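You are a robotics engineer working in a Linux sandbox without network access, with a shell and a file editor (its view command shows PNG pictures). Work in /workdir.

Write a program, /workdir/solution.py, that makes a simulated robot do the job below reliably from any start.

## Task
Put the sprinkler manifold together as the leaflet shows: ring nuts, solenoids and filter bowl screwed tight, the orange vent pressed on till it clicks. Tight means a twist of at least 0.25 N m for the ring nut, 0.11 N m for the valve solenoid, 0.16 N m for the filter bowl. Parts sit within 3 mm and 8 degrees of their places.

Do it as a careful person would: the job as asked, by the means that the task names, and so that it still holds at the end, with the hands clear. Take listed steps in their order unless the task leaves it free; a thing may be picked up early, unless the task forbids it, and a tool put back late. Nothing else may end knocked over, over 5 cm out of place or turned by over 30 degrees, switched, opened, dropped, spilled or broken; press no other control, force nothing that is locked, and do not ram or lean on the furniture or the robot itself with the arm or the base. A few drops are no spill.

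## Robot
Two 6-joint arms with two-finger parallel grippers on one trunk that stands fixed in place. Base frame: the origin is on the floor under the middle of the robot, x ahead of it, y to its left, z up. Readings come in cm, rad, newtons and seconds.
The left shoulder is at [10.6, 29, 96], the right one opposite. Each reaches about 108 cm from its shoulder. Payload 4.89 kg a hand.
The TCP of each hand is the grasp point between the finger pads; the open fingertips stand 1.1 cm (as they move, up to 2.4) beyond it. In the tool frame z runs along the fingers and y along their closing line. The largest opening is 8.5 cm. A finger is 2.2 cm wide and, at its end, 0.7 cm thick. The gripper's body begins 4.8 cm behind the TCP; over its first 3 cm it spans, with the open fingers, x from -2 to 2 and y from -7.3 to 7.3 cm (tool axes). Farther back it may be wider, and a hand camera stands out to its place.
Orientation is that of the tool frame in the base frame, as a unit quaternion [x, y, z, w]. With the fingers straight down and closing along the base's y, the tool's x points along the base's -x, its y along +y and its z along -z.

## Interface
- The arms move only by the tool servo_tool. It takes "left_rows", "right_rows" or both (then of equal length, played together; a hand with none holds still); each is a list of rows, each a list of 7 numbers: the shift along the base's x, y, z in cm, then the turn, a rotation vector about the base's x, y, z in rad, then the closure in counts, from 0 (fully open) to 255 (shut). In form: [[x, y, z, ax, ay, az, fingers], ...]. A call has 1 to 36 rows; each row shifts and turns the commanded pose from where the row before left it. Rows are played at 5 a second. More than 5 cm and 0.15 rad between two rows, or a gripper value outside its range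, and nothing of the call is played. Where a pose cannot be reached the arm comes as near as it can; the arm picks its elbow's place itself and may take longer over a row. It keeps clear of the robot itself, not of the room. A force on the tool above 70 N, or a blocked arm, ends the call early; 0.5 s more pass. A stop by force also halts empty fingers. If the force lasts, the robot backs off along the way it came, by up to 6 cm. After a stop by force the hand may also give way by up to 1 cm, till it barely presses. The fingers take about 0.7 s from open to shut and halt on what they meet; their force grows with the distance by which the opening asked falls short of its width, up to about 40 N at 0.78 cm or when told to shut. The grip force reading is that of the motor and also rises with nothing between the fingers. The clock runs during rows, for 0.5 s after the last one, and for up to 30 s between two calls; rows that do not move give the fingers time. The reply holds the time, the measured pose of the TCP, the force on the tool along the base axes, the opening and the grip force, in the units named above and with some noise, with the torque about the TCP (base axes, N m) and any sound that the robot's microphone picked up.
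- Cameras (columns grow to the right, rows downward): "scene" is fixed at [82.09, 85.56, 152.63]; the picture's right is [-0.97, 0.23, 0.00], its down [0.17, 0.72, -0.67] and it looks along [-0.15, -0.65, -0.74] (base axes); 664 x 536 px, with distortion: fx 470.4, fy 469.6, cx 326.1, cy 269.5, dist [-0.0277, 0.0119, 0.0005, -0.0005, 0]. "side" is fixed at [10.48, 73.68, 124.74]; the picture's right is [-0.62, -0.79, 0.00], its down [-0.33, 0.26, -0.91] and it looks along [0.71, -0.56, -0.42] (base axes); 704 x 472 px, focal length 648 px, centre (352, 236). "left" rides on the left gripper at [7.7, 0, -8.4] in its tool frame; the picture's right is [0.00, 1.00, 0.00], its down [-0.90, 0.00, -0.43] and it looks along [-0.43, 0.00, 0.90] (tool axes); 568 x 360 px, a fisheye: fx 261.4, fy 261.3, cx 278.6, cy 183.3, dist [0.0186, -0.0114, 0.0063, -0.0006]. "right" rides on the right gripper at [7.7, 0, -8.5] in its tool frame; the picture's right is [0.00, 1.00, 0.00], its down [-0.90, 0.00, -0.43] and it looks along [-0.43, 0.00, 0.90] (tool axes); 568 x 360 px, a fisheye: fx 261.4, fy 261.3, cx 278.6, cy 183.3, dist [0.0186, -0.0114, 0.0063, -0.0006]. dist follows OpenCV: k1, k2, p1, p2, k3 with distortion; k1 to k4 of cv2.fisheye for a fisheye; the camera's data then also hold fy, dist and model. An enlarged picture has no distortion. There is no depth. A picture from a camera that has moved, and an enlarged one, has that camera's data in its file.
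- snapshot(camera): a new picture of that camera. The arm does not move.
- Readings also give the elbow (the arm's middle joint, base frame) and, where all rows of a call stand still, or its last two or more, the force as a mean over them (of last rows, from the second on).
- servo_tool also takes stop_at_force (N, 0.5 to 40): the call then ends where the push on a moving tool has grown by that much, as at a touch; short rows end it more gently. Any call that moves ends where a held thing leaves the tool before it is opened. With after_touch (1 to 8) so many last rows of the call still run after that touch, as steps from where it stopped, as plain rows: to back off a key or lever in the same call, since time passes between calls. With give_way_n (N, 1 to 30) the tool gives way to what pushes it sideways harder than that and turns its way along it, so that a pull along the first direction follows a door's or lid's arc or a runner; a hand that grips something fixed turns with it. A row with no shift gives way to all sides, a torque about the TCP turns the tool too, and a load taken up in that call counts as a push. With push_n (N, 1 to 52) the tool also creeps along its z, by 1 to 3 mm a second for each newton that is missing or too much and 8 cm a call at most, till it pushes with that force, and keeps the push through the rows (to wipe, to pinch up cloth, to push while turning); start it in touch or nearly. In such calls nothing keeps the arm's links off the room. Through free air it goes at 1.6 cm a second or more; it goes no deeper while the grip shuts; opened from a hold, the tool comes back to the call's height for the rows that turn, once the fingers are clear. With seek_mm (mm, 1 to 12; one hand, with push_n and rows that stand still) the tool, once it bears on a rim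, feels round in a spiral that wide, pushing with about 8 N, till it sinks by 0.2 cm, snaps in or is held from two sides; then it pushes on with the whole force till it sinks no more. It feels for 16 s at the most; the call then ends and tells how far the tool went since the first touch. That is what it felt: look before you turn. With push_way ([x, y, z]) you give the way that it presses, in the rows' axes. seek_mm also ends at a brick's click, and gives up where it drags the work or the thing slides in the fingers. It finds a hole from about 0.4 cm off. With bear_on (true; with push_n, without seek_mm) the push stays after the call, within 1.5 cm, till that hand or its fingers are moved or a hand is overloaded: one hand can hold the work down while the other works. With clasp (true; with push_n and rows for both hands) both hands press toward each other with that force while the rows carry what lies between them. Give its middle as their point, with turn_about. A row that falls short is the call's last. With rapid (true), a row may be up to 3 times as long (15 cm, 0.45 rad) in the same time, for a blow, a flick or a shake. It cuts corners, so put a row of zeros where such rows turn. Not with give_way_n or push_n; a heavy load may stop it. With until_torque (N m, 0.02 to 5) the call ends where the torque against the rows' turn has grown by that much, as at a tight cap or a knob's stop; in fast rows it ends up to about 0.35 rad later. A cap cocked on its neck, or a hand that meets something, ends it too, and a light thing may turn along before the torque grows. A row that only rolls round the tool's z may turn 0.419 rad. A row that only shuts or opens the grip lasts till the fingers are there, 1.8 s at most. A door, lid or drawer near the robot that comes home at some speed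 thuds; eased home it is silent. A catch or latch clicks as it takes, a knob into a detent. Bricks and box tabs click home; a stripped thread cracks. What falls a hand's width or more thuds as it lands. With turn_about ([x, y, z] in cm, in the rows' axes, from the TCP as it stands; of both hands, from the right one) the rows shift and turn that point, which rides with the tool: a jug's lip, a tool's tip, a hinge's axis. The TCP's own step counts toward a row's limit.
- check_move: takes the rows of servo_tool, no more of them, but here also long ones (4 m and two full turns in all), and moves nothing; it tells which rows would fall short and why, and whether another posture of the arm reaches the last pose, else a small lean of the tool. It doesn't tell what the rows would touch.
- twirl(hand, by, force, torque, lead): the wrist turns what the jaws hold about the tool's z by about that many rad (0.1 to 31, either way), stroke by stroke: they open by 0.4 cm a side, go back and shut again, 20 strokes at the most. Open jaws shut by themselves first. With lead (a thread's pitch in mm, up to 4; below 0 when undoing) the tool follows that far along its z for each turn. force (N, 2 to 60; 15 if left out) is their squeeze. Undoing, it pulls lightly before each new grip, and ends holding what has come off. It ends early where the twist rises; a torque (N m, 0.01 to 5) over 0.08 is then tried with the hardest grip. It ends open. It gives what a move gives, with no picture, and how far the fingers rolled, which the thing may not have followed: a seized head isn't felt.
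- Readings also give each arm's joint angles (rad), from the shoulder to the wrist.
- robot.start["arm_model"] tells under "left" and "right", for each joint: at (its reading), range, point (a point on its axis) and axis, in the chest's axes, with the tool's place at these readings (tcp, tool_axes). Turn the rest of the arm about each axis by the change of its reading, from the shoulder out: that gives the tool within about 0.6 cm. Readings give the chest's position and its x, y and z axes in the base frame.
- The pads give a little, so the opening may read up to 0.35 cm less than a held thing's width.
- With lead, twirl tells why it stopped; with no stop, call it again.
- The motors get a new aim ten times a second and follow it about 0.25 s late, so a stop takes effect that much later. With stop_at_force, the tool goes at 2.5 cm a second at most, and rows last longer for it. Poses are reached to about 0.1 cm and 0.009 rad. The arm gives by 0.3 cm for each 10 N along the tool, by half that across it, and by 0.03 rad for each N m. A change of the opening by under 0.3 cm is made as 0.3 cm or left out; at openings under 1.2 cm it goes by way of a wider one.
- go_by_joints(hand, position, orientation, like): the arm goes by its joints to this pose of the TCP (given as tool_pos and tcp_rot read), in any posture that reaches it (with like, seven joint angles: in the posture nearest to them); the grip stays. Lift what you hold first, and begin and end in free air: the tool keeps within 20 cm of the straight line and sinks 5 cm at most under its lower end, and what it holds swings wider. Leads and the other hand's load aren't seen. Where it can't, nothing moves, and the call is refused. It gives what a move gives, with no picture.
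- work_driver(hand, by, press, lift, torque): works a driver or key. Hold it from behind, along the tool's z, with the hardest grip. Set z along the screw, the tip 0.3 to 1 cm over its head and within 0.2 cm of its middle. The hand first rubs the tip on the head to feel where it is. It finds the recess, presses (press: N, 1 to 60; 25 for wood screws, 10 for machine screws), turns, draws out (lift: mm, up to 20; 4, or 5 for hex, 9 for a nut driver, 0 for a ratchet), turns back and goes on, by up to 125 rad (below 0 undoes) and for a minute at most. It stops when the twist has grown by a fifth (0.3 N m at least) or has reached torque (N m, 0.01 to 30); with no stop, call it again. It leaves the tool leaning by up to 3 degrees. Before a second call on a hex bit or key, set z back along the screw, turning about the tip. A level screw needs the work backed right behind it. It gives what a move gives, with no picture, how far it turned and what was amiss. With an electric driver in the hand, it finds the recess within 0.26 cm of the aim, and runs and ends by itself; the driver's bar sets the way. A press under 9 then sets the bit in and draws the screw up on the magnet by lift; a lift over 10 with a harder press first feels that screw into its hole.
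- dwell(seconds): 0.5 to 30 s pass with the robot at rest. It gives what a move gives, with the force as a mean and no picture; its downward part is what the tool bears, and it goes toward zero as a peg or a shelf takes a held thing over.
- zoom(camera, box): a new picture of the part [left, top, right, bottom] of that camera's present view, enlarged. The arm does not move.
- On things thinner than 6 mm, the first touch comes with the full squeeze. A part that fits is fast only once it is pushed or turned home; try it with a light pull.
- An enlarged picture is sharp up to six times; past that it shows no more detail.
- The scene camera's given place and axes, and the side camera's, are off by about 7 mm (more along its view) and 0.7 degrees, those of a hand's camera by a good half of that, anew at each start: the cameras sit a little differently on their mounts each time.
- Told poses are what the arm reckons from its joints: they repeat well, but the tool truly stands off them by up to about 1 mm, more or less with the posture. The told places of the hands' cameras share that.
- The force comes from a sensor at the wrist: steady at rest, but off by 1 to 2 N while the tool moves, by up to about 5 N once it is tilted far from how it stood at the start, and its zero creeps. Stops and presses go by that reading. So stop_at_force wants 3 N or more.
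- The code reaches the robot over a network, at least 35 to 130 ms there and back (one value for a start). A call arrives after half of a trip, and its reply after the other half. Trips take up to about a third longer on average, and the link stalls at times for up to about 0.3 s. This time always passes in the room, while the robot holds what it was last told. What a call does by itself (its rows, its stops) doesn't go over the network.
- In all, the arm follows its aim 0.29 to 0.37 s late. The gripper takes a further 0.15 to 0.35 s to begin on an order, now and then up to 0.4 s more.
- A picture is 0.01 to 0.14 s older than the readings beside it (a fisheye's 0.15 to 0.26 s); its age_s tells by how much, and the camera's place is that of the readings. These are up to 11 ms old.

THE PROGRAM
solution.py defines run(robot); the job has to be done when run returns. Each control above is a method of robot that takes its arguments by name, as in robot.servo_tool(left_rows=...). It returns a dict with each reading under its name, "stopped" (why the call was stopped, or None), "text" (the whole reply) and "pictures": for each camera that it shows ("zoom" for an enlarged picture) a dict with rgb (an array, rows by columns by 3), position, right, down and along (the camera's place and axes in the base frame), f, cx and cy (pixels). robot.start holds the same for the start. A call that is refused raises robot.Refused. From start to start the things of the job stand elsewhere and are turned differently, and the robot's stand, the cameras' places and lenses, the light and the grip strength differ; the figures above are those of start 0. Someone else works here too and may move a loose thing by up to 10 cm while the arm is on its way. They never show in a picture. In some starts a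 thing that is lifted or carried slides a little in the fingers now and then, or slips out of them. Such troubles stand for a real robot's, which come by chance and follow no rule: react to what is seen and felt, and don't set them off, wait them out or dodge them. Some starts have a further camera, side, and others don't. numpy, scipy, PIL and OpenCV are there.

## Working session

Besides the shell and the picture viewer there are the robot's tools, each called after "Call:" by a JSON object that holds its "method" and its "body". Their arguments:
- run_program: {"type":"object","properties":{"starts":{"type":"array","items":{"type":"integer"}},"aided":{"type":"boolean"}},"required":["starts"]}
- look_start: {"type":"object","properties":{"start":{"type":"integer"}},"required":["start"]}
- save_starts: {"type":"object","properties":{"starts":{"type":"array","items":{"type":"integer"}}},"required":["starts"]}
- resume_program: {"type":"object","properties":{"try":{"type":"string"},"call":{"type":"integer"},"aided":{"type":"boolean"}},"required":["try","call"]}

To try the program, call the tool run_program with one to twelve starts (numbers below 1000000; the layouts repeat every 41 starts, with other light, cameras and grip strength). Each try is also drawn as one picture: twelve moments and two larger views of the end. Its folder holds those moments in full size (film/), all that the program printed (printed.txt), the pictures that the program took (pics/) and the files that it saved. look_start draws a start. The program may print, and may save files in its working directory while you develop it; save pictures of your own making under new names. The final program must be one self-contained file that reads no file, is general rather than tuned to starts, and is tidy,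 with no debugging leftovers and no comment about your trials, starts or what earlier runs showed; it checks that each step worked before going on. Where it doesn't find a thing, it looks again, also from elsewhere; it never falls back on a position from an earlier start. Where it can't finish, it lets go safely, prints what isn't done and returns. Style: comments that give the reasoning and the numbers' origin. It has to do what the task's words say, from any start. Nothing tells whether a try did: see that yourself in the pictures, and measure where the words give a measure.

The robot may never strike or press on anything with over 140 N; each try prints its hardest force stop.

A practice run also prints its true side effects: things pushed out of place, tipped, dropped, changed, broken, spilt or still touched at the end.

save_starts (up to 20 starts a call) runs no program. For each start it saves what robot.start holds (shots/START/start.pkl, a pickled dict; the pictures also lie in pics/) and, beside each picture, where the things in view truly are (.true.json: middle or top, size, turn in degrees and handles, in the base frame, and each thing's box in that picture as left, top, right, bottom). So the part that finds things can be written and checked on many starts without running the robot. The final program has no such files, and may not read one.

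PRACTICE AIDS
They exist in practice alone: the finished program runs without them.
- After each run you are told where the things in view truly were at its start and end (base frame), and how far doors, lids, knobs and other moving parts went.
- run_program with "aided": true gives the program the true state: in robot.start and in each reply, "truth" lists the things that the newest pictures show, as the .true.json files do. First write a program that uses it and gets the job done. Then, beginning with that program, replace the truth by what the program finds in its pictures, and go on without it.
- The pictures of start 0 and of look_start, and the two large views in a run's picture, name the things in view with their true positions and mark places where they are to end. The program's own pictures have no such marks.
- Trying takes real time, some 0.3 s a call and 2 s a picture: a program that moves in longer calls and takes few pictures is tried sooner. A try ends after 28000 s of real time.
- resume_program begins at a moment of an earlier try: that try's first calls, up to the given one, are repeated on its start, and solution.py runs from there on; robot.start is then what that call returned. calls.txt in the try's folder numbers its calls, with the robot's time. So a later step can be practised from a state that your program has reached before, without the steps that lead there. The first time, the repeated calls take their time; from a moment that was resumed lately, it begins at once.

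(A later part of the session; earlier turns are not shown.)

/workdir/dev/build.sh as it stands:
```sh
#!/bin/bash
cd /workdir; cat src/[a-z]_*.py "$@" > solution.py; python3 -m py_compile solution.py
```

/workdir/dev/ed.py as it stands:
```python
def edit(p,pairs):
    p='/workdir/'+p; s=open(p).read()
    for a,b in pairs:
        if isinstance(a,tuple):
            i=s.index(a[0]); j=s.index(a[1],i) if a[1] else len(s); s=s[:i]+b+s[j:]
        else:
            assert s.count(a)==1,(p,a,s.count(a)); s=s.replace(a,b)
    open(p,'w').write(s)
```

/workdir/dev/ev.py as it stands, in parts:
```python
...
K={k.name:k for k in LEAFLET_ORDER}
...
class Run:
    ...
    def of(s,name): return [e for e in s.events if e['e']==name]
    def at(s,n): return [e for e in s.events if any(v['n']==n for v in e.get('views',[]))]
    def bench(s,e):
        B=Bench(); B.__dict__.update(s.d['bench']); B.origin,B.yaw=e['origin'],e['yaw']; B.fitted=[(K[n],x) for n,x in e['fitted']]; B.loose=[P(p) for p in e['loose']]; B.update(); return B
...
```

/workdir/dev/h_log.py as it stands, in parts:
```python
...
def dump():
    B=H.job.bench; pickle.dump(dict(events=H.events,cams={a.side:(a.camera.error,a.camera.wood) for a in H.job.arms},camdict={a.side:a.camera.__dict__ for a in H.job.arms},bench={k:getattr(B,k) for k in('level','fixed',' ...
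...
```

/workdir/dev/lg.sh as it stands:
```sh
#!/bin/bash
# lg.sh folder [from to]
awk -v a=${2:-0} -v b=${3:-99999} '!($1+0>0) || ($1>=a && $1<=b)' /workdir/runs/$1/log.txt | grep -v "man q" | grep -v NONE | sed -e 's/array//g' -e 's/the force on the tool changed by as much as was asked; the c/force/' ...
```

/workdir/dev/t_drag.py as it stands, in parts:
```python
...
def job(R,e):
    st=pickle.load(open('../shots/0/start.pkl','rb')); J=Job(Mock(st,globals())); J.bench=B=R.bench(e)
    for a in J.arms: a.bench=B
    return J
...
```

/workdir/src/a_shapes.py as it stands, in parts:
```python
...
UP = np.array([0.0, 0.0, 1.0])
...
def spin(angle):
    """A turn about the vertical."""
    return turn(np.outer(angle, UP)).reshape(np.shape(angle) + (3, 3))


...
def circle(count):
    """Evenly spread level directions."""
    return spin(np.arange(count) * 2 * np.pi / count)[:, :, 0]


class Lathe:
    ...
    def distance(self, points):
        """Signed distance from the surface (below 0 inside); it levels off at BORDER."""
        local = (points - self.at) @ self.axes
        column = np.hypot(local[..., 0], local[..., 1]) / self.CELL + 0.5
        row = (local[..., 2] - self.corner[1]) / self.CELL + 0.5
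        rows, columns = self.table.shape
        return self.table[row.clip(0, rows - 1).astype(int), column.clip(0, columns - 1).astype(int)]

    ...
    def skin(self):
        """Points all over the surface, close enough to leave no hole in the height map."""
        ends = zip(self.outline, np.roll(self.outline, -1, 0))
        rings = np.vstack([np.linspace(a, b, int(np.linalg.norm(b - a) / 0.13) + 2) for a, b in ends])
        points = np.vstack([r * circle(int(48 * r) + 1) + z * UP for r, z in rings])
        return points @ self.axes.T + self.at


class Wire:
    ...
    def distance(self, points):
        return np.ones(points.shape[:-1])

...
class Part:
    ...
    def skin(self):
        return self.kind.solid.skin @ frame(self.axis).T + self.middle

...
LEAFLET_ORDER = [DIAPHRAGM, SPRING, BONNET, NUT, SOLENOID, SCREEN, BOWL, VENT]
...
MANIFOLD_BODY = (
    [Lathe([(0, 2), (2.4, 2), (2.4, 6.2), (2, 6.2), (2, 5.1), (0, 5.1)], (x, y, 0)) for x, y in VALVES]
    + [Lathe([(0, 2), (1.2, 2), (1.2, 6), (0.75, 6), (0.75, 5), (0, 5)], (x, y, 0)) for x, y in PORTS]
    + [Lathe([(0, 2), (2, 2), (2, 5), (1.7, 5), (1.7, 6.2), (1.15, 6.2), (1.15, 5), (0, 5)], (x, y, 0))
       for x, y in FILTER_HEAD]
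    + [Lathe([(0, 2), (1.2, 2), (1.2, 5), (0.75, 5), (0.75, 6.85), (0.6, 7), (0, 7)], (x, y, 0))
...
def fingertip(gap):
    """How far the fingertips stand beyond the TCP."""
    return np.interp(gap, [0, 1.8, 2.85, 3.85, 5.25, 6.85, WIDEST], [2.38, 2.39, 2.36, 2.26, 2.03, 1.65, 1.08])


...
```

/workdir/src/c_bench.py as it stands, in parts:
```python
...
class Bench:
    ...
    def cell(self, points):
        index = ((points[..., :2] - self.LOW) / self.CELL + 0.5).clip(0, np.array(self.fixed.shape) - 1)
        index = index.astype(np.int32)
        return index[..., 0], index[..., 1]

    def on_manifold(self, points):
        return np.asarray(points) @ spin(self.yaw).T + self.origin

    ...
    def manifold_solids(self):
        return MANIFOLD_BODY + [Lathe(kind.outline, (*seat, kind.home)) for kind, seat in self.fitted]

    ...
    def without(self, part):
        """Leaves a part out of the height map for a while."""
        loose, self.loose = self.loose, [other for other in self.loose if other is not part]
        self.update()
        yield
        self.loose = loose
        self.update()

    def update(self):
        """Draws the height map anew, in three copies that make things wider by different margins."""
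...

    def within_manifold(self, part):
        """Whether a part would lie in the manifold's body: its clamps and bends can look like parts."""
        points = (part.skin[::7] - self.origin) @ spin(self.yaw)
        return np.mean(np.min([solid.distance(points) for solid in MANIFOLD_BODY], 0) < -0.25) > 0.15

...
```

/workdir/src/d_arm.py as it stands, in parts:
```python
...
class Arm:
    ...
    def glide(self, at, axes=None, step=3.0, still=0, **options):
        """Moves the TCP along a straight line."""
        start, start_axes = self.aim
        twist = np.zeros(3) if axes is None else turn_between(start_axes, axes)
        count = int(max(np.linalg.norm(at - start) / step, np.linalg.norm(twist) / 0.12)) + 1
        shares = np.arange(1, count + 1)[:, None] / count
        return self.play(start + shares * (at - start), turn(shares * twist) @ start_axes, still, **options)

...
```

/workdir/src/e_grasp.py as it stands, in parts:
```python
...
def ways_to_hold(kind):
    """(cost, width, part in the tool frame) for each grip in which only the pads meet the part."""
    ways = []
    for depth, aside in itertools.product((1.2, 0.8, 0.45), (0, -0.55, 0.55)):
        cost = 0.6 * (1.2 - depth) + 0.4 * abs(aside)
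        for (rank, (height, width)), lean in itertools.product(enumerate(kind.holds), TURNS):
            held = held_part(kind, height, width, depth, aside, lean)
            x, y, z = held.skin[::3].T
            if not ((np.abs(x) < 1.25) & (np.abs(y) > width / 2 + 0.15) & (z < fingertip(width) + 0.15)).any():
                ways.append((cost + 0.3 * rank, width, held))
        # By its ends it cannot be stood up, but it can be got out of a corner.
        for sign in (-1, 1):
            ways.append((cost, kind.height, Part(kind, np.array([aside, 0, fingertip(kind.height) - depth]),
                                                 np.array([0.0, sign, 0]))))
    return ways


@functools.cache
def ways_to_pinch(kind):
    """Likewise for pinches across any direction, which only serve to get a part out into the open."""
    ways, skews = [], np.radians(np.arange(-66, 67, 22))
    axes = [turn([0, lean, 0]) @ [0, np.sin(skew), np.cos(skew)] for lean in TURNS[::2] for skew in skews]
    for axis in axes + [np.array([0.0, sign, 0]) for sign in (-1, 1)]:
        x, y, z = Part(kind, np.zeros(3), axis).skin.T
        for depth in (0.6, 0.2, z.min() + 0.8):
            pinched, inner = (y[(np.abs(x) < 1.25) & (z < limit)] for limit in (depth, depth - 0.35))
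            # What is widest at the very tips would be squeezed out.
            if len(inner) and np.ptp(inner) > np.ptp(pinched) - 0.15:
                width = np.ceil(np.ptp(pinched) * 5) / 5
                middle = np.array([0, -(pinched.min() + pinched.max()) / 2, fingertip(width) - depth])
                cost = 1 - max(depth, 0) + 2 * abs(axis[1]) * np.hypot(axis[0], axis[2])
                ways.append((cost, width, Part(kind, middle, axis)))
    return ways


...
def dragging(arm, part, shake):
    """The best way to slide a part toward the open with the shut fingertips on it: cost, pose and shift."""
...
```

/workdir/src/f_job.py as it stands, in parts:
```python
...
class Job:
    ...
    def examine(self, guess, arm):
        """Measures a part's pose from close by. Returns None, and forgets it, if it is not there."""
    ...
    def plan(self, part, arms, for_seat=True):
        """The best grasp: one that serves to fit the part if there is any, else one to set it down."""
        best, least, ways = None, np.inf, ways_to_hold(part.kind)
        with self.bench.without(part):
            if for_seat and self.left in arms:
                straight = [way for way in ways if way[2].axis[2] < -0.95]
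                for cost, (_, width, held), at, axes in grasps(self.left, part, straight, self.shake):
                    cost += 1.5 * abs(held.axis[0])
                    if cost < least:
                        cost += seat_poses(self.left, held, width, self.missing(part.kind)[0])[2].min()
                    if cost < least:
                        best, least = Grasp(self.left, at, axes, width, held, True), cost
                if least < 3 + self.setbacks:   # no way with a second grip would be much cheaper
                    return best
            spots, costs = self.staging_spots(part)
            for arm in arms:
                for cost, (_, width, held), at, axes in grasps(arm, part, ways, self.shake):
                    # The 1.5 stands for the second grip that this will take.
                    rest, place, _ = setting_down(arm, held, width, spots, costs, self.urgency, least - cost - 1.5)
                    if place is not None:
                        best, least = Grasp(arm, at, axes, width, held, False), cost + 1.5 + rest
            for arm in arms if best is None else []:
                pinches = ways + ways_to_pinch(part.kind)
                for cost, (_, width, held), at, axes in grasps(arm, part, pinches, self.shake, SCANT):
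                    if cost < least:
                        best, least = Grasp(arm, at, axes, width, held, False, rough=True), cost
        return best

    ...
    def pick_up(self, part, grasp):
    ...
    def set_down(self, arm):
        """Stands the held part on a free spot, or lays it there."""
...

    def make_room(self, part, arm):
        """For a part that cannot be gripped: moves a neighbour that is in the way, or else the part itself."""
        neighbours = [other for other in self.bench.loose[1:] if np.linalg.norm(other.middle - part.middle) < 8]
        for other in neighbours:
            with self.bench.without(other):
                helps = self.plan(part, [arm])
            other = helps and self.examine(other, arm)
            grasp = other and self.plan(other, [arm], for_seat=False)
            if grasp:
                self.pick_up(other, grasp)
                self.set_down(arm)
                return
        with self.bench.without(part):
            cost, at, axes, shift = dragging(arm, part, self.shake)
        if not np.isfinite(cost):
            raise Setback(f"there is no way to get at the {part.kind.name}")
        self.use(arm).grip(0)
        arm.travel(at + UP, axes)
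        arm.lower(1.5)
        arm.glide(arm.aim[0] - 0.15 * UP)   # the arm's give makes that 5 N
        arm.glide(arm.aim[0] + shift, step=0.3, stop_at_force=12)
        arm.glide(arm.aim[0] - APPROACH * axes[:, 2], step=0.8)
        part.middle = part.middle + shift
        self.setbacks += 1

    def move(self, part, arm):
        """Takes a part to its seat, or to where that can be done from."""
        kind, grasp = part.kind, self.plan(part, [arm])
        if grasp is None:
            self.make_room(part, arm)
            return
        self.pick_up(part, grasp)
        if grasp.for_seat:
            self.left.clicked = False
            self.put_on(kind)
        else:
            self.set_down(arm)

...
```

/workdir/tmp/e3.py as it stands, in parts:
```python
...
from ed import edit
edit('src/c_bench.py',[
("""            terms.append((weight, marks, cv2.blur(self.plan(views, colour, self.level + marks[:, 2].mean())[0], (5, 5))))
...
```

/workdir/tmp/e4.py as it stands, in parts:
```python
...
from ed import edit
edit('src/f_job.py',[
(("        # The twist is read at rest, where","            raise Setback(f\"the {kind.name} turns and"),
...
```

View /workdir/tmp/m.png

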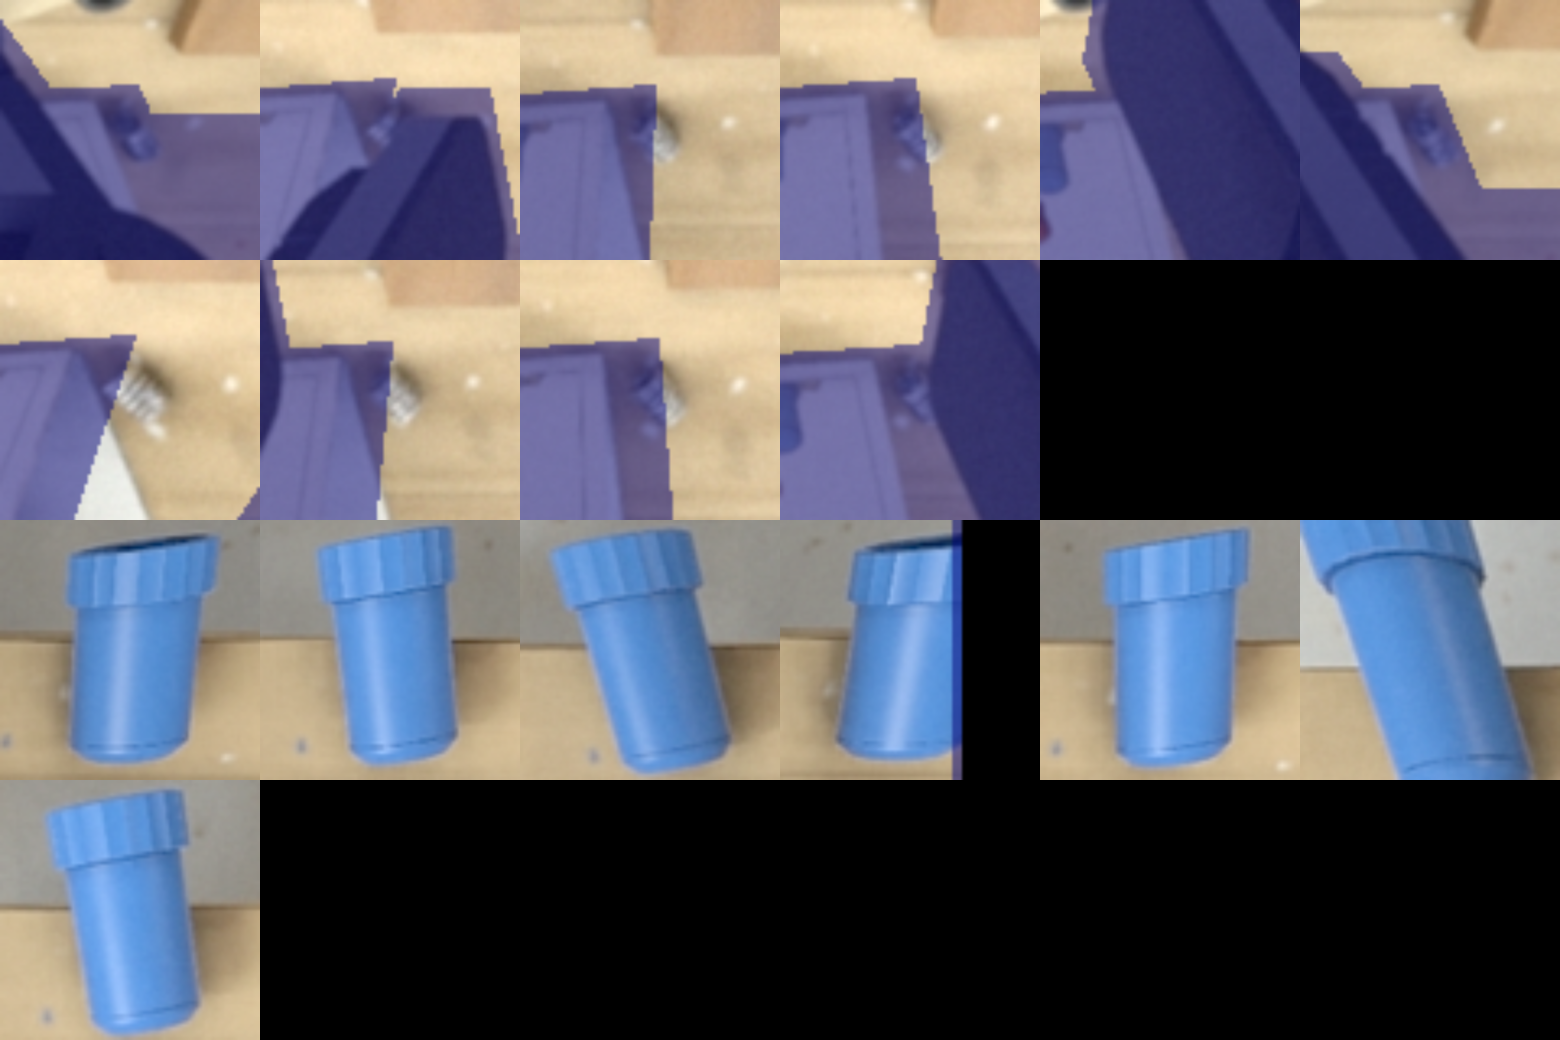

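```bash
cd /workdir; awk '$1>=500 && $1<=690' runs/030_start108/log.txt | grep -v "man q" | sed -e 's/array//g' -e 's/the force on the tool changed by as much as was asked; the c/force/' -e 's/  */ /g' | cut -c1-150; awk '$1>=225 && $1<=310' runs/030_start130/log.txt | grep -v "man q" | sed -e 's/array//g' -e 's/the force on the tool changed by as much as was asked; the c/force/' -e 's/  */ /g' | cut -c1-170; cat dev/t_drag.py | head -20
```

```text
 500 c244 DROP spring from [86.98 27.84 86.03] to [84.8 29.3 76.8] tilt 90 local [7.01 2.73 2.76]
 500 c244 !!!!! SETBACK harness drop
 500 c244 search
 531 c261 parts bon(71,60) bon(84,70) nut(71,-12) nut(73,6) scr(76,71) bow(98,-8) ven(97,12) sol(89,-7) sol(86,8)
 556 c267 examine spring left NONE [87.09 24.01 80.72] tilt 0 e0.40 c-0.07 err (([ 2.29, -5.29, 3.92]), 90) seat [ 0.26 -0.14 0.18] pic93
 565 c273 examine spring left OK [84.98 29.12 76.86] tilt 83 e0.72 c0.42 err (([ 0.18, -0.18, 0.06]), 90) pic96
 565 c273 make_room
 578 c277 ~ servo {'stop_at_force': 4} force [] [83.6 29.15 79.98] F [ 0.8 -0.1 0.4] Mz 0.0 gap 0.0
 593 c287 examine spring left OK [84.96 29.16 76.83] tilt 82 e0.68 c0.35 err (([ 0.16, -0.14, 0.03]), 90) pic99
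 593 c287 make_room
 606 c291 ~ servo {'stop_at_force': 4} force [] [84.18 29.06 79.98] F [-0.5 0.1 1.1] Mz 0.01 gap 0.0
 623 c301 examine spring left OK [84.94 29.21 76.81] tilt 86 e0.75 c0.37 err (([ 0.24, -0.19, 0.01]), 90) pic102
 623 c301 make_room
 636 c305 ~ servo {'stop_at_force': 4} force [] [84.2 29.14 80.16] F [0.9 1.2 0.5] Mz 0.04 gap 0.0
 652 c316 examine spring left OK [84.82 28.8 76.98] tilt 86 e0.74 c0.42 err (([ 0.12, -0.2 , 0.18]), 90) pic105
 652 c316 make_room
 667 c320 ~ servo {'stop_at_force': 4} force [] [84.89 28.48 80.18] F [0.2 0.3 1.3] Mz 0.01 gap 0.0
 685 c331 examine spring left OK [84.86 28.92 77.03] tilt 85 e0.74 c0.41 err (([ 0.06, -0.28, 0.23]), 90) pic108
 685 c331 make_room
 225 c108 ~ servo {'stop_at_force': 4} force [] [85.44 46.45 78.36] F [1.6 0.1 1.6] Mz -0.04 gap 0.84
 225 c108 lowered [86.03 46.02 76.29] low 1.33 rest 5.1 tilt 0
 238 c117 examine diaphragm left OK [86.15 45.9 76.22] tilt 0 e0.76 c0.94 err (([-0.05, -0.1 , 0.02]), 0) pic43
 238 c117 pick left SEAT hand tilt 0 held [0. 0. 2.09] lean 0 w1.0
 245 c121 pre e0.90 c0.97 d [-0.01 -0.02 0.01] err (([-0.05, -0.1 , 0.02]), 0) gap 2.08 pic46
 254 c125 load e0.83 d [ 0.1 -0.02 0.03] turned 0.2 tilt 0 err(tool) (([ 0.1 , -0.06, -0.04]), 1) gap 0.84 pic47
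 260 c128 load e0.77 d [ 0.01 -0.02 -0. ] turned 0.0 tilt 0 err(tool) (([ 0.09, -0.16, -0.13]), 1) gap 0.84 pic48
 266 c131 ~ servo {'stop_at_force': 4} force [] [81.89 21.71 82.35] F [-0.7 -1.3 1. ] Mz 0.01 gap 0.8
 266 c131 lowered [81.74 21.6 80.21] low 5.26 rest 5.1 tilt 0
 278 c140 examine diaphragm left OK [81.71 21.62 80.19] tilt 0 e0.89 c0.77 err (([-0.09, -0.08, 0.09]), 0) seat [-0.03 0.02 0.14] pic50
 278 c140 ===== diaphragm
 287 c146 examine diaphragm left OK [73.67 30.65 74.91] tilt 134 e0.69 c0.92 err (([-0.13, -0.15, 0.01]), 133) pic53
 287 c146 pick left ROUGH hand tilt 51 held [ 0. -0.85 3.43] lean 180 w0.4
 297 c150 pre e0.70 c0.49 d [ 0.01 -0.02 -0.02] err (([-0.13, -0.15, 0.01]), 133) gap 1.0 pic56
 306 c154 ~ servo {'stop_at_force': 10} the held thing left the tool; the commanded pose is now the [] [72.57 28.75 79.69] F [ 0.5 -2.5 0.3] Mz 0.16 gap 0.0
 306 c154 !!!!! SETBACK the part slipped out of the fingers
 306 c154 search
from ev import *
from mock import Mock
def job(R,e):
    st=pickle.load(open('../shots/0/start.pkl','rb')); J=Job(Mock(st,globals())); J.bench=B=R.bench(e)
    for a in J.arms: a.bench=B
    return J
if __name__=='__main__':
  for s,n in ((50,62),(53,37),(43,129)):
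    R=Run(23,s); e=[e for e in R.at(n) if e['e']=='examine'][0]; J=job(R,e['after']); B=J.bench; p=B.loose[0]
    for i in range(4):
        t=time.time(); g=J.plan(p,[J.left])
        if g: print('  grasp',g.rough,g.width,g.held.axis); break
        with B.without(p): c,at,ax,sh=dragging(J.left,p,J.shake)
        print(s,p.kind.name,(p.middle-B.origin)@spin(B.yaw),f'{c:.1f}',ax[:,2],sh@spin(B.yaw),f'{time.time()-t:.1f}s'); p.middle=p.middle+sh; B.update()
```

```bash
cd /workdir/dev; cat t_grasp.py | head -50; cat mock.py | head -20
```

```text
from ds import *
from mock import Mock
def scene(s):
    f=f'../tmp/scene{s}.pkl'; d=load(s); B,vs=bench(d)
    if not os.path.exists(f):
        P=[]; rnd=np.random.default_rng(0)
        for t,side,pk in d['parts']:
            k=NAME[t['name']]; v=views(d,side,pk); p=best_pose(search_colours(k,v,np.array(t['centre']),ALL_WAYS,.8,.45,B.unrest,rnd),v,B.unrest)[0]; P.append((k.name,p.middle,p.axis))
        pickle.dump(P,open(f,'wb'))
    K={k.name:k for k in LEAFLET_ORDER}; B.loose=[Part(K[n],m,a) for n,m,a in pickle.load(open(f,'rb'))]; B.update()
    st=pickle.load(open(f'../shots/{s}/start.pkl','rb')); J=Job(Mock(s,st,globals()) if 0 else Mock(st,globals())); J.bench=B
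    for a in J.arms: a.bench=B
    return J
def one(s):
    J=scene(s); B=J.bench; o=[]
    for k in LEAFLET_ORDER:
        for p in [p for p in B.loose if p.kind is k]:
            tag=f"{k.name.split()[-1][:3]}{np.degrees(angle_between(p.axis,UP)):.0f}"
            for n in range(4):
                t0=time.time(); g=J.plan(p,J.arms); dt=time.time()-t0
                if g is None: tag+=f' NONE{p.middle}'; B.loose.remove(p); break
                h=g.held; B.loose.remove(p); B.update()
                if not(g.for_seat and n): tag+=f" {g.arm.side[0]}t{np.degrees(angle_between(g.axes[:,2],-UP)):.0f}f{np.degrees(angle_between(h.axis,-UP)):.0f}"+(f'[{dt:.0f}s]' if dt>8 else '')
                if g.for_seat: break
                c,at,ax=setting_down(g.arm,h,g.width,*J.staging_spots(p),J.urgency); p=h.carried(at,ax); tag+=f">({p.middle[0]:.0f},{p.middle[1]:.0f})"+('LAY' if p.axis[2]<.99 else ''); B.loose.append(p); B.update()
            B.fitted.append((k,J.missing(k)[0])); B.update(); o.append(tag)
    return f"{s}: "+' | '.join(o)
if __name__=='__main__':
    for r in Pool(2).imap(one,[int(a) for a in sys.argv[1:]] or STARTS): print(r,flush=True)
# kinematic stand-in for the robot: no physics, grey pictures
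import pickle,numpy as np
from scipy.spatial.transform import Rotation as Ro
class Refused(Exception): pass
class Mock:
    Refused=Refused
    def __init__(s,st,G):
        s.start=st; s.G=G; s.r={k:v for k,v in st.items() if k not in('pictures',)}; s.calls=0; s.pics=0
        s.arms={k:G['Arm'](s,k,G['Bench']()) for k in('left','right')}
    def servo_tool(s,**k):
        s.calls+=1
        for side in('left','right'):
            rows=k.get(side+'_rows')
            if not rows: continue
            assert len(rows)<=36
            at=np.array(s.r[side+'_tool_pos']); R=Ro.from_quat(s.r[side+'_tcp_rot'])
            for r in rows:
                assert np.linalg.norm(r[:3])<=5 and np.linalg.norm(r[3:6])<=0.15001,r
                at=at+r[:3]; R=Ro.from_rotvec(r[3:6])*R
                j=s.arms[side].solve(at,R.as_matrix())
```

```bash
cd /workdir/dev; cat > t_corner.py <<'E'
# random resting poses on the manifold's base: how many can be gripped?
from ev import *
from t_drag import job
import sys
def one(a):
    s,name,n=a; kind=K[name]; R=Run(29,s); e=[e for e in R.of('fit') if e['kind']==name][-1]; J=job(R,e); B=J.bench
    B.loose=[p for p in B.loose if p.kind is not kind]; B.update(); rnd=np.random.default_rng(s); o=[]
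    while len(o)<n:
        yaw=rnd.uniform(0,7); tilt={'diaphragm':rnd.choice([0,2.32]),'bonnet':rnd.choice([0,2.0,np.pi]),'ring nut':rnd.choice([0,np.pi])}.get(name,np.pi/2)
        ax=spin(yaw)@[np.sin(tilt),0,np.cos(tilt)]; loc=np.r_[rnd.uniform(-13,13),rnd.uniform(-7,7),0]; p=Part(kind,loc,ax); p.middle[2]=2-p.skin[:,2].min()
        sk=p.skin[::3]
        if min(x.distance(sk).min() for x in B.manifold_solids())<0.03 or (p.middle[2]<np.max([ (x.skin[np.linalg.norm(x.skin[:,:2]-loc[:2],axis=1)<.3][:,2]).max(initial=0) for x in MANIFOLD_BODY])): continue
        p=Part(kind,B.on_manifold(p.middle),spin(B.yaw)@ax); B.loose.insert(0,p); B.update(); g=J.plan(p,[J.left]); B.loose.remove(p)
        o.append((name,*loc[:2],np.degrees(yaw)%360,tilt,0 if g is None else 1 if g.rough else 2))
    return o
if __name__=='__main__':
    names=sys.argv[2].split(',') if len(sys.argv)>2 else list(K); t=time.time()
    O=sum(Pool(2).map(one,[(s,k,int(sys.argv[1])) for k in names for s in (99,100,101,105)],1),[]); pickle.dump(O,open('../tmp/corner.pkl','wb'))
    for k in names:
        A=[o for o in O if o[0]==k]; print(k,'none/rough/good',np.bincount([o[-1] for o in A],minlength=3),[f'({o[1]:.1f},{o[2]:.1f})@{o[3]:.0f}'+(f't{o[4]:.1f}' if abs(o[4]-1.57)>.1 else '') for o in A if not o[-1]][:9])
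    print(time.time()-t)
E
OMP_NUM_THREADS=1 timeout 575 python3 t_corner.py 10 | sed "s/'//g"
```

```text
diaphragm none/rough/good [ 7 10 23] [(-6.7,-5.4)@45t2.3, (3.3,-5.8)@164t2.3, (7.0,2.2)@358t2.3, (-6.6,0.9)@189t0.0, (4.2,2.1)@54t2.3, (3.7,1.9)@246t2.3, (-6.2,0.8)@136t0.0]
spring none/rough/good [16  5 19] [(3.2,1.2)@357, (1.9,3.1)@247, (3.4,1.1)@76, (3.3,-5.8)@164, (2.3,1.2)@154, (-3.7,2.4)@283, (6.0,0.1)@176, (-3.4,-6.2)@261, (-6.6,0.9)@189]
bonnet none/rough/good [ 5  2 33] [(3.2,1.6)@139t3.1, (4.2,2.1)@54t3.1, (3.6,-6.0)@131t3.1, (3.7,1.9)@246t3.1, (3.1,1.4)@33t3.1]
ring nut none/rough/good [10  9 21] [(4.4,4.2)@301t0.0, (-4.7,3.6)@308t0.0, (-4.6,4.1)@267t0.0, (-4.8,2.3)@6t0.0, (4.2,2.1)@54t0.0, (-5.5,-6.7)@257t0.0, (5.2,1.9)@53t0.0, (-4.4,3.0)@25t0.0, (-4.0,2.5)@11t0.0]
solenoid none/rough/good [12 10 18] [(12.3,1.6)@203, (-4.1,2.4)@72, (-3.5,1.0)@164, (3.2,1.6)@139, (-3.7,2.4)@283, (-3.4,-6.2)@261, (4.2,2.1)@54, (3.7,1.9)@246, (4.1,-6.5)@235]
filter screen none/rough/good [10  7 23] [(4.4,4.2)@301, (-4.1,2.4)@72, (4.6,4.9)@12, (-3.7,2.4)@283, (6.5,3.9)@77, (5.9,-6.8)@137, (4.2,2.1)@54, (6.0,4.7)@109, (-7.6,-5.5)@11]
filter bowl none/rough/good [ 1 18 21] [(-4.7,2.4)@270]
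air vent none/rough/good [10 10 20] [(3.2,1.2)@357, (3.4,1.1)@76, (3.3,-5.8)@164, (2.9,1.6)@22, (-3.4,-6.2)@261, (4.2,2.1)@54, (-3.3,3.0)@169, (-3.9,2.5)@151, (3.7,1.9)@246]
108.06023621559143
```

```bash
cd /workdir; cat > tmp/e5.py <<'E'
import sys; sys.path.insert(0,'/workdir/dev')
from ed import edit
edit('src/e_grasp.py',[
(("        for depth in (0.6, 0.2, z.min() + 0.8):","    return ways\n\n\ndef hand_poses"),
"""        for depth, aside in itertools.product((0.6, 0.2, z.min() + 0.8), (0, -0.8, 0.8)):
            pinched, inner = (y[(np.abs(x + aside) < 1.25 - rim) & (z < depth - rim)] for rim in (0, 0.35))
            # What is widest at the pads' very rims would be squeezed out.
            if len(inner) and np.ptp(inner) > np.ptp(pinched) - 0.15:
                width = np.ceil(np.ptp(pinched) * 5) / 5
                middle = np.array([aside, -(pinched.min() + pinched.max()) / 2, fingertip(width) - depth])
                cost = 1 - max(depth, 0) + 2 * abs(axis[1]) * np.hypot(axis[0], axis[2]) + abs(aside)
                ways.append((cost, width, Part(kind, middle, axis)))
"""),
])
E
cp -r src src_bak_2000; python3 tmp/e5.py; cd dev; OMP_NUM_THREADS=1 timeout 575 python3 t_corner.py 10 | sed "s/'//g" | cut -c1-200
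```

```text
diaphragm none/rough/good [ 9  8 23] [(-6.7,-5.4)@45t2.3, (3.3,-5.8)@164t2.3, (7.0,2.2)@358t2.3, (2.9,1.6)@22t2.3, (-6.6,0.9)@189t0.0, (-7.0,-5.7)@37t2.3, (4.2,2.1)@54t2.3, (3.7,1.9)@246t2.3, (-6.2,0.
spring none/rough/good [14  7 19] [(3.2,1.2)@357, (1.9,3.1)@247, (3.4,1.1)@76, (3.3,-5.8)@164, (2.3,1.2)@154, (6.0,0.1)@176, (-3.4,-6.2)@261, (-6.6,0.9)@189, (4.2,2.1)@54]
bonnet none/rough/good [ 5  2 33] [(3.2,1.6)@139t3.1, (4.2,2.1)@54t3.1, (3.6,-6.0)@131t3.1, (3.7,1.9)@246t3.1, (3.1,1.4)@33t3.1]
ring nut none/rough/good [14  5 21] [(4.4,4.2)@301t0.0, (-4.1,2.4)@72t3.1, (-4.7,3.6)@308t0.0, (-4.6,4.1)@267t0.0, (-4.8,2.3)@6t0.0, (-3.7,2.4)@283t3.1, (3.7,2.1)@22t3.1, (-4.9,2.6)@14t3.1, (4.2,2.1)@
solenoid none/rough/good [10 12 18] [(12.3,1.6)@203, (-4.1,2.4)@72, (-3.5,1.0)@164, (3.2,1.6)@139, (-3.7,2.4)@283, (-3.4,-6.2)@261, (4.2,2.1)@54, (3.7,1.9)@246, (3.3,4.0)@104]
filter screen none/rough/good [11  6 23] [(4.4,4.2)@301, (-4.1,2.4)@72, (4.6,4.9)@12, (6.5,3.9)@77, (5.9,-6.8)@137, (4.2,2.1)@54, (6.0,4.7)@109, (6.4,6.2)@28, (3.3,4.0)@104]
filter bowl none/rough/good [ 1 18 21] [(-4.7,2.4)@270]
air vent none/rough/good [ 9 11 20] [(3.2,1.2)@357, (3.4,1.1)@76, (2.9,1.6)@22, (-3.4,-6.2)@261, (4.2,2.1)@54, (-3.3,3.0)@169, (-3.9,2.5)@151, (3.7,1.9)@246, (3.1,1.4)@33]
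107.0801784992218
```

```bash
cd /workdir; cat > tmp/e6.py <<'E'
import sys; sys.path.insert(0,'/workdir/dev')
from ed import edit
edit('src/e_grasp.py',[
("""            pinched, inner = (y[(np.abs(x + aside) < 1.25 - rim) & (z < depth - rim)] for rim in (0, 0.35))
""","""            pinched, inner = (y[(np.abs(x + aside * (1 + rim)) < 1.25) & (z < depth - rim)] for rim in (0, 0.35))
""")])
edit('src/c_bench.py',[
('''    def within_manifold(self, part):''','''    def perched(self, part):
        """Whether a part lies on its side at a board's edge, from where a touch would set it rolling far."""
        lowest, step = self.fixed[self.cell(part.middle + 1.5 * circle(8))].min(), self.level + self.BOARD / 2
        return abs(part.axis[2]) < 0.5 and lowest < step < part.middle[2] - part.kind.radius

    def within_manifold(self, part):''')])
edit('src/f_job.py',[
(("    def make_room(self, part, arm):","        with self.bench.without(part):\n            cost, at, axes, shift"),
'''    def neighbours(self, part, room):
        """The loose parts that are within about this room of a part."""
        return [other for other in self.bench.loose if other is not part
                and np.linalg.norm(other.skin[::20, None] - part.skin[::20], axis=2).min() < room]

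    def put_aside(self, guess, arm):
        """Stands a part that is in the way on a free spot; returns whether that could be done."""
        part = self.examine(guess, arm)
        grasp = part and self.plan(part, [arm], for_seat=False)
        if grasp:
            self.pick_up(part, grasp)
            self.set_down(arm)
        return bool(grasp)

    def make_room(self, part, arm):
        """For a part that cannot be gripped: moves a neighbour that is in the way, or else the part itself."""
        for other in self.neighbours(part, 4.5):
            with self.bench.without(other):
                helps = self.plan(part, [arm])
            if helps and self.put_aside(other, arm):
                return
'''),
("""        arm.glide(arm.aim[0] - 0.15 * UP)   # the arm's give makes that 5 N
        arm.glide(arm.aim[0] + shift, step=0.3, stop_at_force=12)
""","""        arm.glide(arm.aim[0], still=4, push_n=6, push_way=[0, 0, -1])
        arm.glide(arm.aim[0] + shift, step=0.2, push_n=6, push_way=[0, 0, -1])
"""),
("""        kind, grasp = part.kind, self.plan(part, [arm])
        if grasp is None:
""","""        # One that a finger might brush off a board is stood up first, which it would have to be anyway.
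        if any(self.bench.perched(other) and self.put_aside(other, arm) for other in self.neighbours(part, 2.5)):
            return
        kind, grasp = part.kind, self.plan(part, [arm])
        if grasp is None:
"""),
])
E
python3 tmp/e6.py; cat dev/h_resume.py; cat tmp/resume.txt; cd dev; cat > t_108.py <<'E'
from ev import *
from t_drag import job
R=Run(30,108); e=[e for e in R.at(96) if e['e']=='examine'][0]; J=job(R,e['after']); B=J.bench; p=B.loose[0]; print((p.middle-B.origin)@spin(B.yaw),p.axis@spin(B.yaw),e['call'])
g=J.plan(p,[J.left]); print(g and (g.rough,g.width,g.held.middle,g.held.axis))
with B.without(p): c,at,ax,sh=dragging(J.left,p,J.shake); print(c,at-p.middle,ax[:,2],sh@spin(B.yaw))
# perched neighbours in all logged first surveys
for run in (27,28,29,30):
  for d in sorted(glob.glob(f'../runs/0{run}_*')):
    R=Run(run,int(d.split('start')[1])); J=job(R,R.of('fit')[0]); B=J.bench
    o=[f'{p.kind.name}<{q.kind.name}' for p in B.loose for q in J.neighbours(p,2.5) if B.perched(q) and LEAFLET_ORDER.index(q.kind)>=LEAFLET_ORDER.index(p.kind)]
    if o: print(R.start,o)
E
python3 t_108.py
```

```text
# ======== development harness: goes on from a logged state (tmp/resume.txt: folder, call, number of parts to fit)
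def plain_run(robot):
    folder,call,count=open('/workdir/tmp/resume.txt').read().split(); d=pickle.load(open(f'/workdir/runs/{folder}/log.pkl','rb')); K={k.name:k for k in LEAFLET_ORDER}
    e=[e.get('after',e) for e in d['events'] if e.get('after',e)['call']<=int(call)][-1]
    st=pickle.load(open('/workdir/shots/0/start.pkl','rb')); robot.start={**st,**robot.dwell(seconds=.5),'pictures':st['pictures']}
    job=Job(robot); B=job.bench; B.__dict__.update(d['bench']); B.origin,B.yaw=e['origin'],e['yaw']; B.fitted=[(K[n],x) for n,x in e['fitted']]
    B.loose=[Part(K[p[0]],p[1],p[2]) for p in e['loose']]; B.update(); job.clarity=.55
    for a in job.arms: a.camera.__dict__.update(d['camdict'][a.side]); a.aim=a.at,a.axes; a.closure=255 if a.gap<.2 else int(max(0,255*(1-a.gap/WIDEST)))
    todo=[k for k in LEAFLET_ORDER for _ in job.missing(k)]
    all(job.fit(k) for k in todo[:int(count)]); job.finish()
023_start50 166 1
[7.14 2.59 2.86] [-0.99 -0.08  0.12] 267
None
1.1418140636072864 [-1.23 -0.05  3.22] [ 0.  0. -1.] [-2.5   0.02  0.  ]
89 ['solenoid<solenoid']
130 ['solenoid<solenoid']
```

```bash
cd /workdir; echo "030_start108 267 1" > tmp/resume.txt; dev/build.sh dev/h_log.py dev/h_resume.py; sed -n '266,269p' runs/030_start108/calls.txt | cut -c1-100
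```

```text
266 556.1 s servo_tool
267 556.2 s zoom
268 560.0 s servo_tool
269 560.1 s zoom
```

Call:
{"method": "resume_program", "body": {"try": "030_start108", "call": 267, "aided": true}}

```text
start 108: the program ran to its end; ended at 732 s after 83 calls; force stops 0; side effects: none; picture: runs/031_start108/film.png
truly, at the start (base frame, cm): sprinkler manifold middle [77.8, 26.8, 77.5], turned 0.0 degrees; valve diaphragm middle [74.1, 49.0, 76.2], turned 52.0 degrees; bonnet spring middle [81.1, 54.6, 76.3], turned 5.0 degrees; valve bonnet middle [71.4, 59.8, 76.6], turned -16.0 degrees; valve diaphragm middle [93.1, 44.8, 75.9], turned -126.0 degrees; bonnet spring middle [96.9, 54.2, 75.1], turned -144.0 degrees; valve bonnet middle [84.3, 70.3, 75.4], turned -103.0 degrees; filter screen middle [75.6, 70.8, 76.9], turned 106.0 degrees; ring nut middle [73.4, 6.3, 76.1], turned 114.0 degrees; valve solenoid middle [85.7, 7.9, 76.5], turned -3.0 degrees; ring nut middle [71.5, -11.6, 75.6], turned -128.0 degrees; valve solenoid middle [89.1, -7.0, 76.5], turned -2.0 degrees; filter bowl middle [97.7, -7.9, 76.6], turned 40.0 degrees; air vent middle [97.0, 11.7, 75.4], turned 34.0 degrees; parts board middle [83.0, 56.5, 75.0], turned -90.0 degrees; parts board middle [83.0, -0.5, 75.0], turned -90.0 degrees
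truly, at the end (base frame, cm): sprinkler manifold middle [77.8, 26.8, 77.5], turned 0.0 degrees; valve diaphragm middle [77.8, 24.4, 80.1], turned 38.0 degrees; bonnet spring middle [77.7, 24.4, 80.6], turned 20.0 degrees; valve bonnet middle [71.4, 59.8, 76.6], turned -16.0 degrees; valve diaphragm middle [86.8, 24.4, 80.1], turned -97.0 degrees; bonnet spring middle [86.9, 24.4, 80.6], turned 152.0 degrees; valve bonnet middle [84.3, 70.3, 75.4], turned -103.0 degrees; filter screen middle [75.6, 70.8, 76.9], turned 106.0 degrees; ring nut middle [73.4, 6.3, 76.1], turned 114.0 degrees; valve solenoid middle [85.7, 7.9, 76.5], turned -3.0 degrees; ring nut middle [71.5, -11.6, 75.6], turned -128.0 degrees; valve solenoid middle [89.1, -7.0, 76.5], turned -2.0 degrees; filter bowl middle [97.7, -7.9, 76.6], turned 40.0 degrees; air vent middle [97.0, 11.7, 75.4], turned 34.0 degrees
fitted 4
```

```bash
cd /workdir; ls; awk 'length>120' src/*.py | head; wc -l src/*.py; cat dev/build.sh
```

```text
__pycache__
dev
mont.py
pics
runs
shots
show_truth.py
solution.py
src
src_bak_1020
src_bak_1600
src_bak_1715
src_bak_2000
start0
tmp
   331 src/a_shapes.py
   364 src/b_vision.py
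   304 src/c_bench.py
   336 src/d_arm.py
   171 src/e_grasp.py
   504 src/f_job.py
  2010 total
#!/bin/bash
cd /workdir; cat src/[a-z]_*.py "$@" > solution.py; python3 -m py_compile solution.py
```

```bash
cd /workdir; dev/lg.sh 031_start108 | tail -60
```

```text
 557 c1 ===== spring
 557 c1 search
 583 c17 parts bon(71,60) bon(84,70) scr(76,71) nut(71,-12) nut(73,6) ven(97,12) bow(97,-8) sol(89,-7) sol(86,8)
 623 c29 examine spring left OK [85.07 29.14 76.84] tilt 88 e0.78 c0.33 err (([ 0.27, -0.16, 0.04]), 90) pic10
 623 c29 make_room
 636 c33 ~ servo {'stop_at_force': 4} force [] [84.34 29.33 79.97] F [-0.1 -0.8 1.5] Mz 0.01 gap 0.0
 638 c34 ~ servo {'push_n': 6} None [] [84.35 29.33 79.96] F [-1.4 -0.9 6.2] Mz 0.0 gap 0.0
 641 c35 ~ servo {'push_n': 6} None [] [81.83 29.28 79.86] F [-2. 0.1 3.1] Mz -0.03 gap 0.0
 652 c43 examine spring left OK [84.93 28.93 76.84] tilt 90 e0.77 c0.33 err (([ 0.13, -0.17, 0.04]), 90) pic13
 652 c43 make_room
 666 c47 ~ servo {'stop_at_force': 4} force [] [84.56 28.75 80.18] F [ 0.2 -0.1 1.7] Mz 0.0 gap 0.0
 667 c48 ~ servo {'push_n': 6} None [] [84.57 28.75 80.16] F [-0.7 0.1 5.1] Mz 0.01 gap 0.0
 671 c49 ~ servo {'push_n': 6} None [] [82.1 29.41 79.94] F [-1. -0.2 2.2] Mz -0.02 gap 0.0
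 683 c57 examine spring left OK [83.02 29.43 77.12] tilt 0 e0.67 c0.88 err (([ 0.12, -0.27, 0.02]), 180) pic16
 683 c57 pick left SEAT hand tilt 0 held [-0.55 0. 2.44] lean 0 w1.6
 690 c61 pre e0.74 c0.86 d [-0.03 0.03 -0.02] err (([ 0.12, -0.27, 0.02]), 180) gap 2.73 pic19
 699 c65 load e0.84 d [ 0.02 -0.02 0.01] turned 0.1 tilt 0 err(tool) (([-0.19, -0.18, 0.09]), 180) gap 1.57 pic20
 705 c69 load e0.93 d [-0. -0. 0.] turned 0.1 tilt 0 err(tool) (([-0.16, -0.22, 0.06]), 180) gap 1.57 pic21
 711 c72 ~ servo {'stop_at_force': 4} force [] [86.58 24.67 84.27] F [-1.8 -0.8 -0.1] Mz 0.01 gap 1.57
 711 c72 lowered [86.87 24.14 81.82] low 6.77 rest 5.45 tilt 0
 713 c73 ~ servo {'push_n': 6} None [] [86.56 24.66 82.93] F [-2.5 0.4 6.4] Mz -0.03 gap 1.57
 726 c82 examine spring left OK [86.91 24.19 80.57] tilt 0 e0.75 c0.71 err (([ 0.01, -0.21, -0.03]), 180) seat [0.11 0.04 0.03] pic23
 732 c83 end; cpu 38 MB 287 1 2 fitted 4
```

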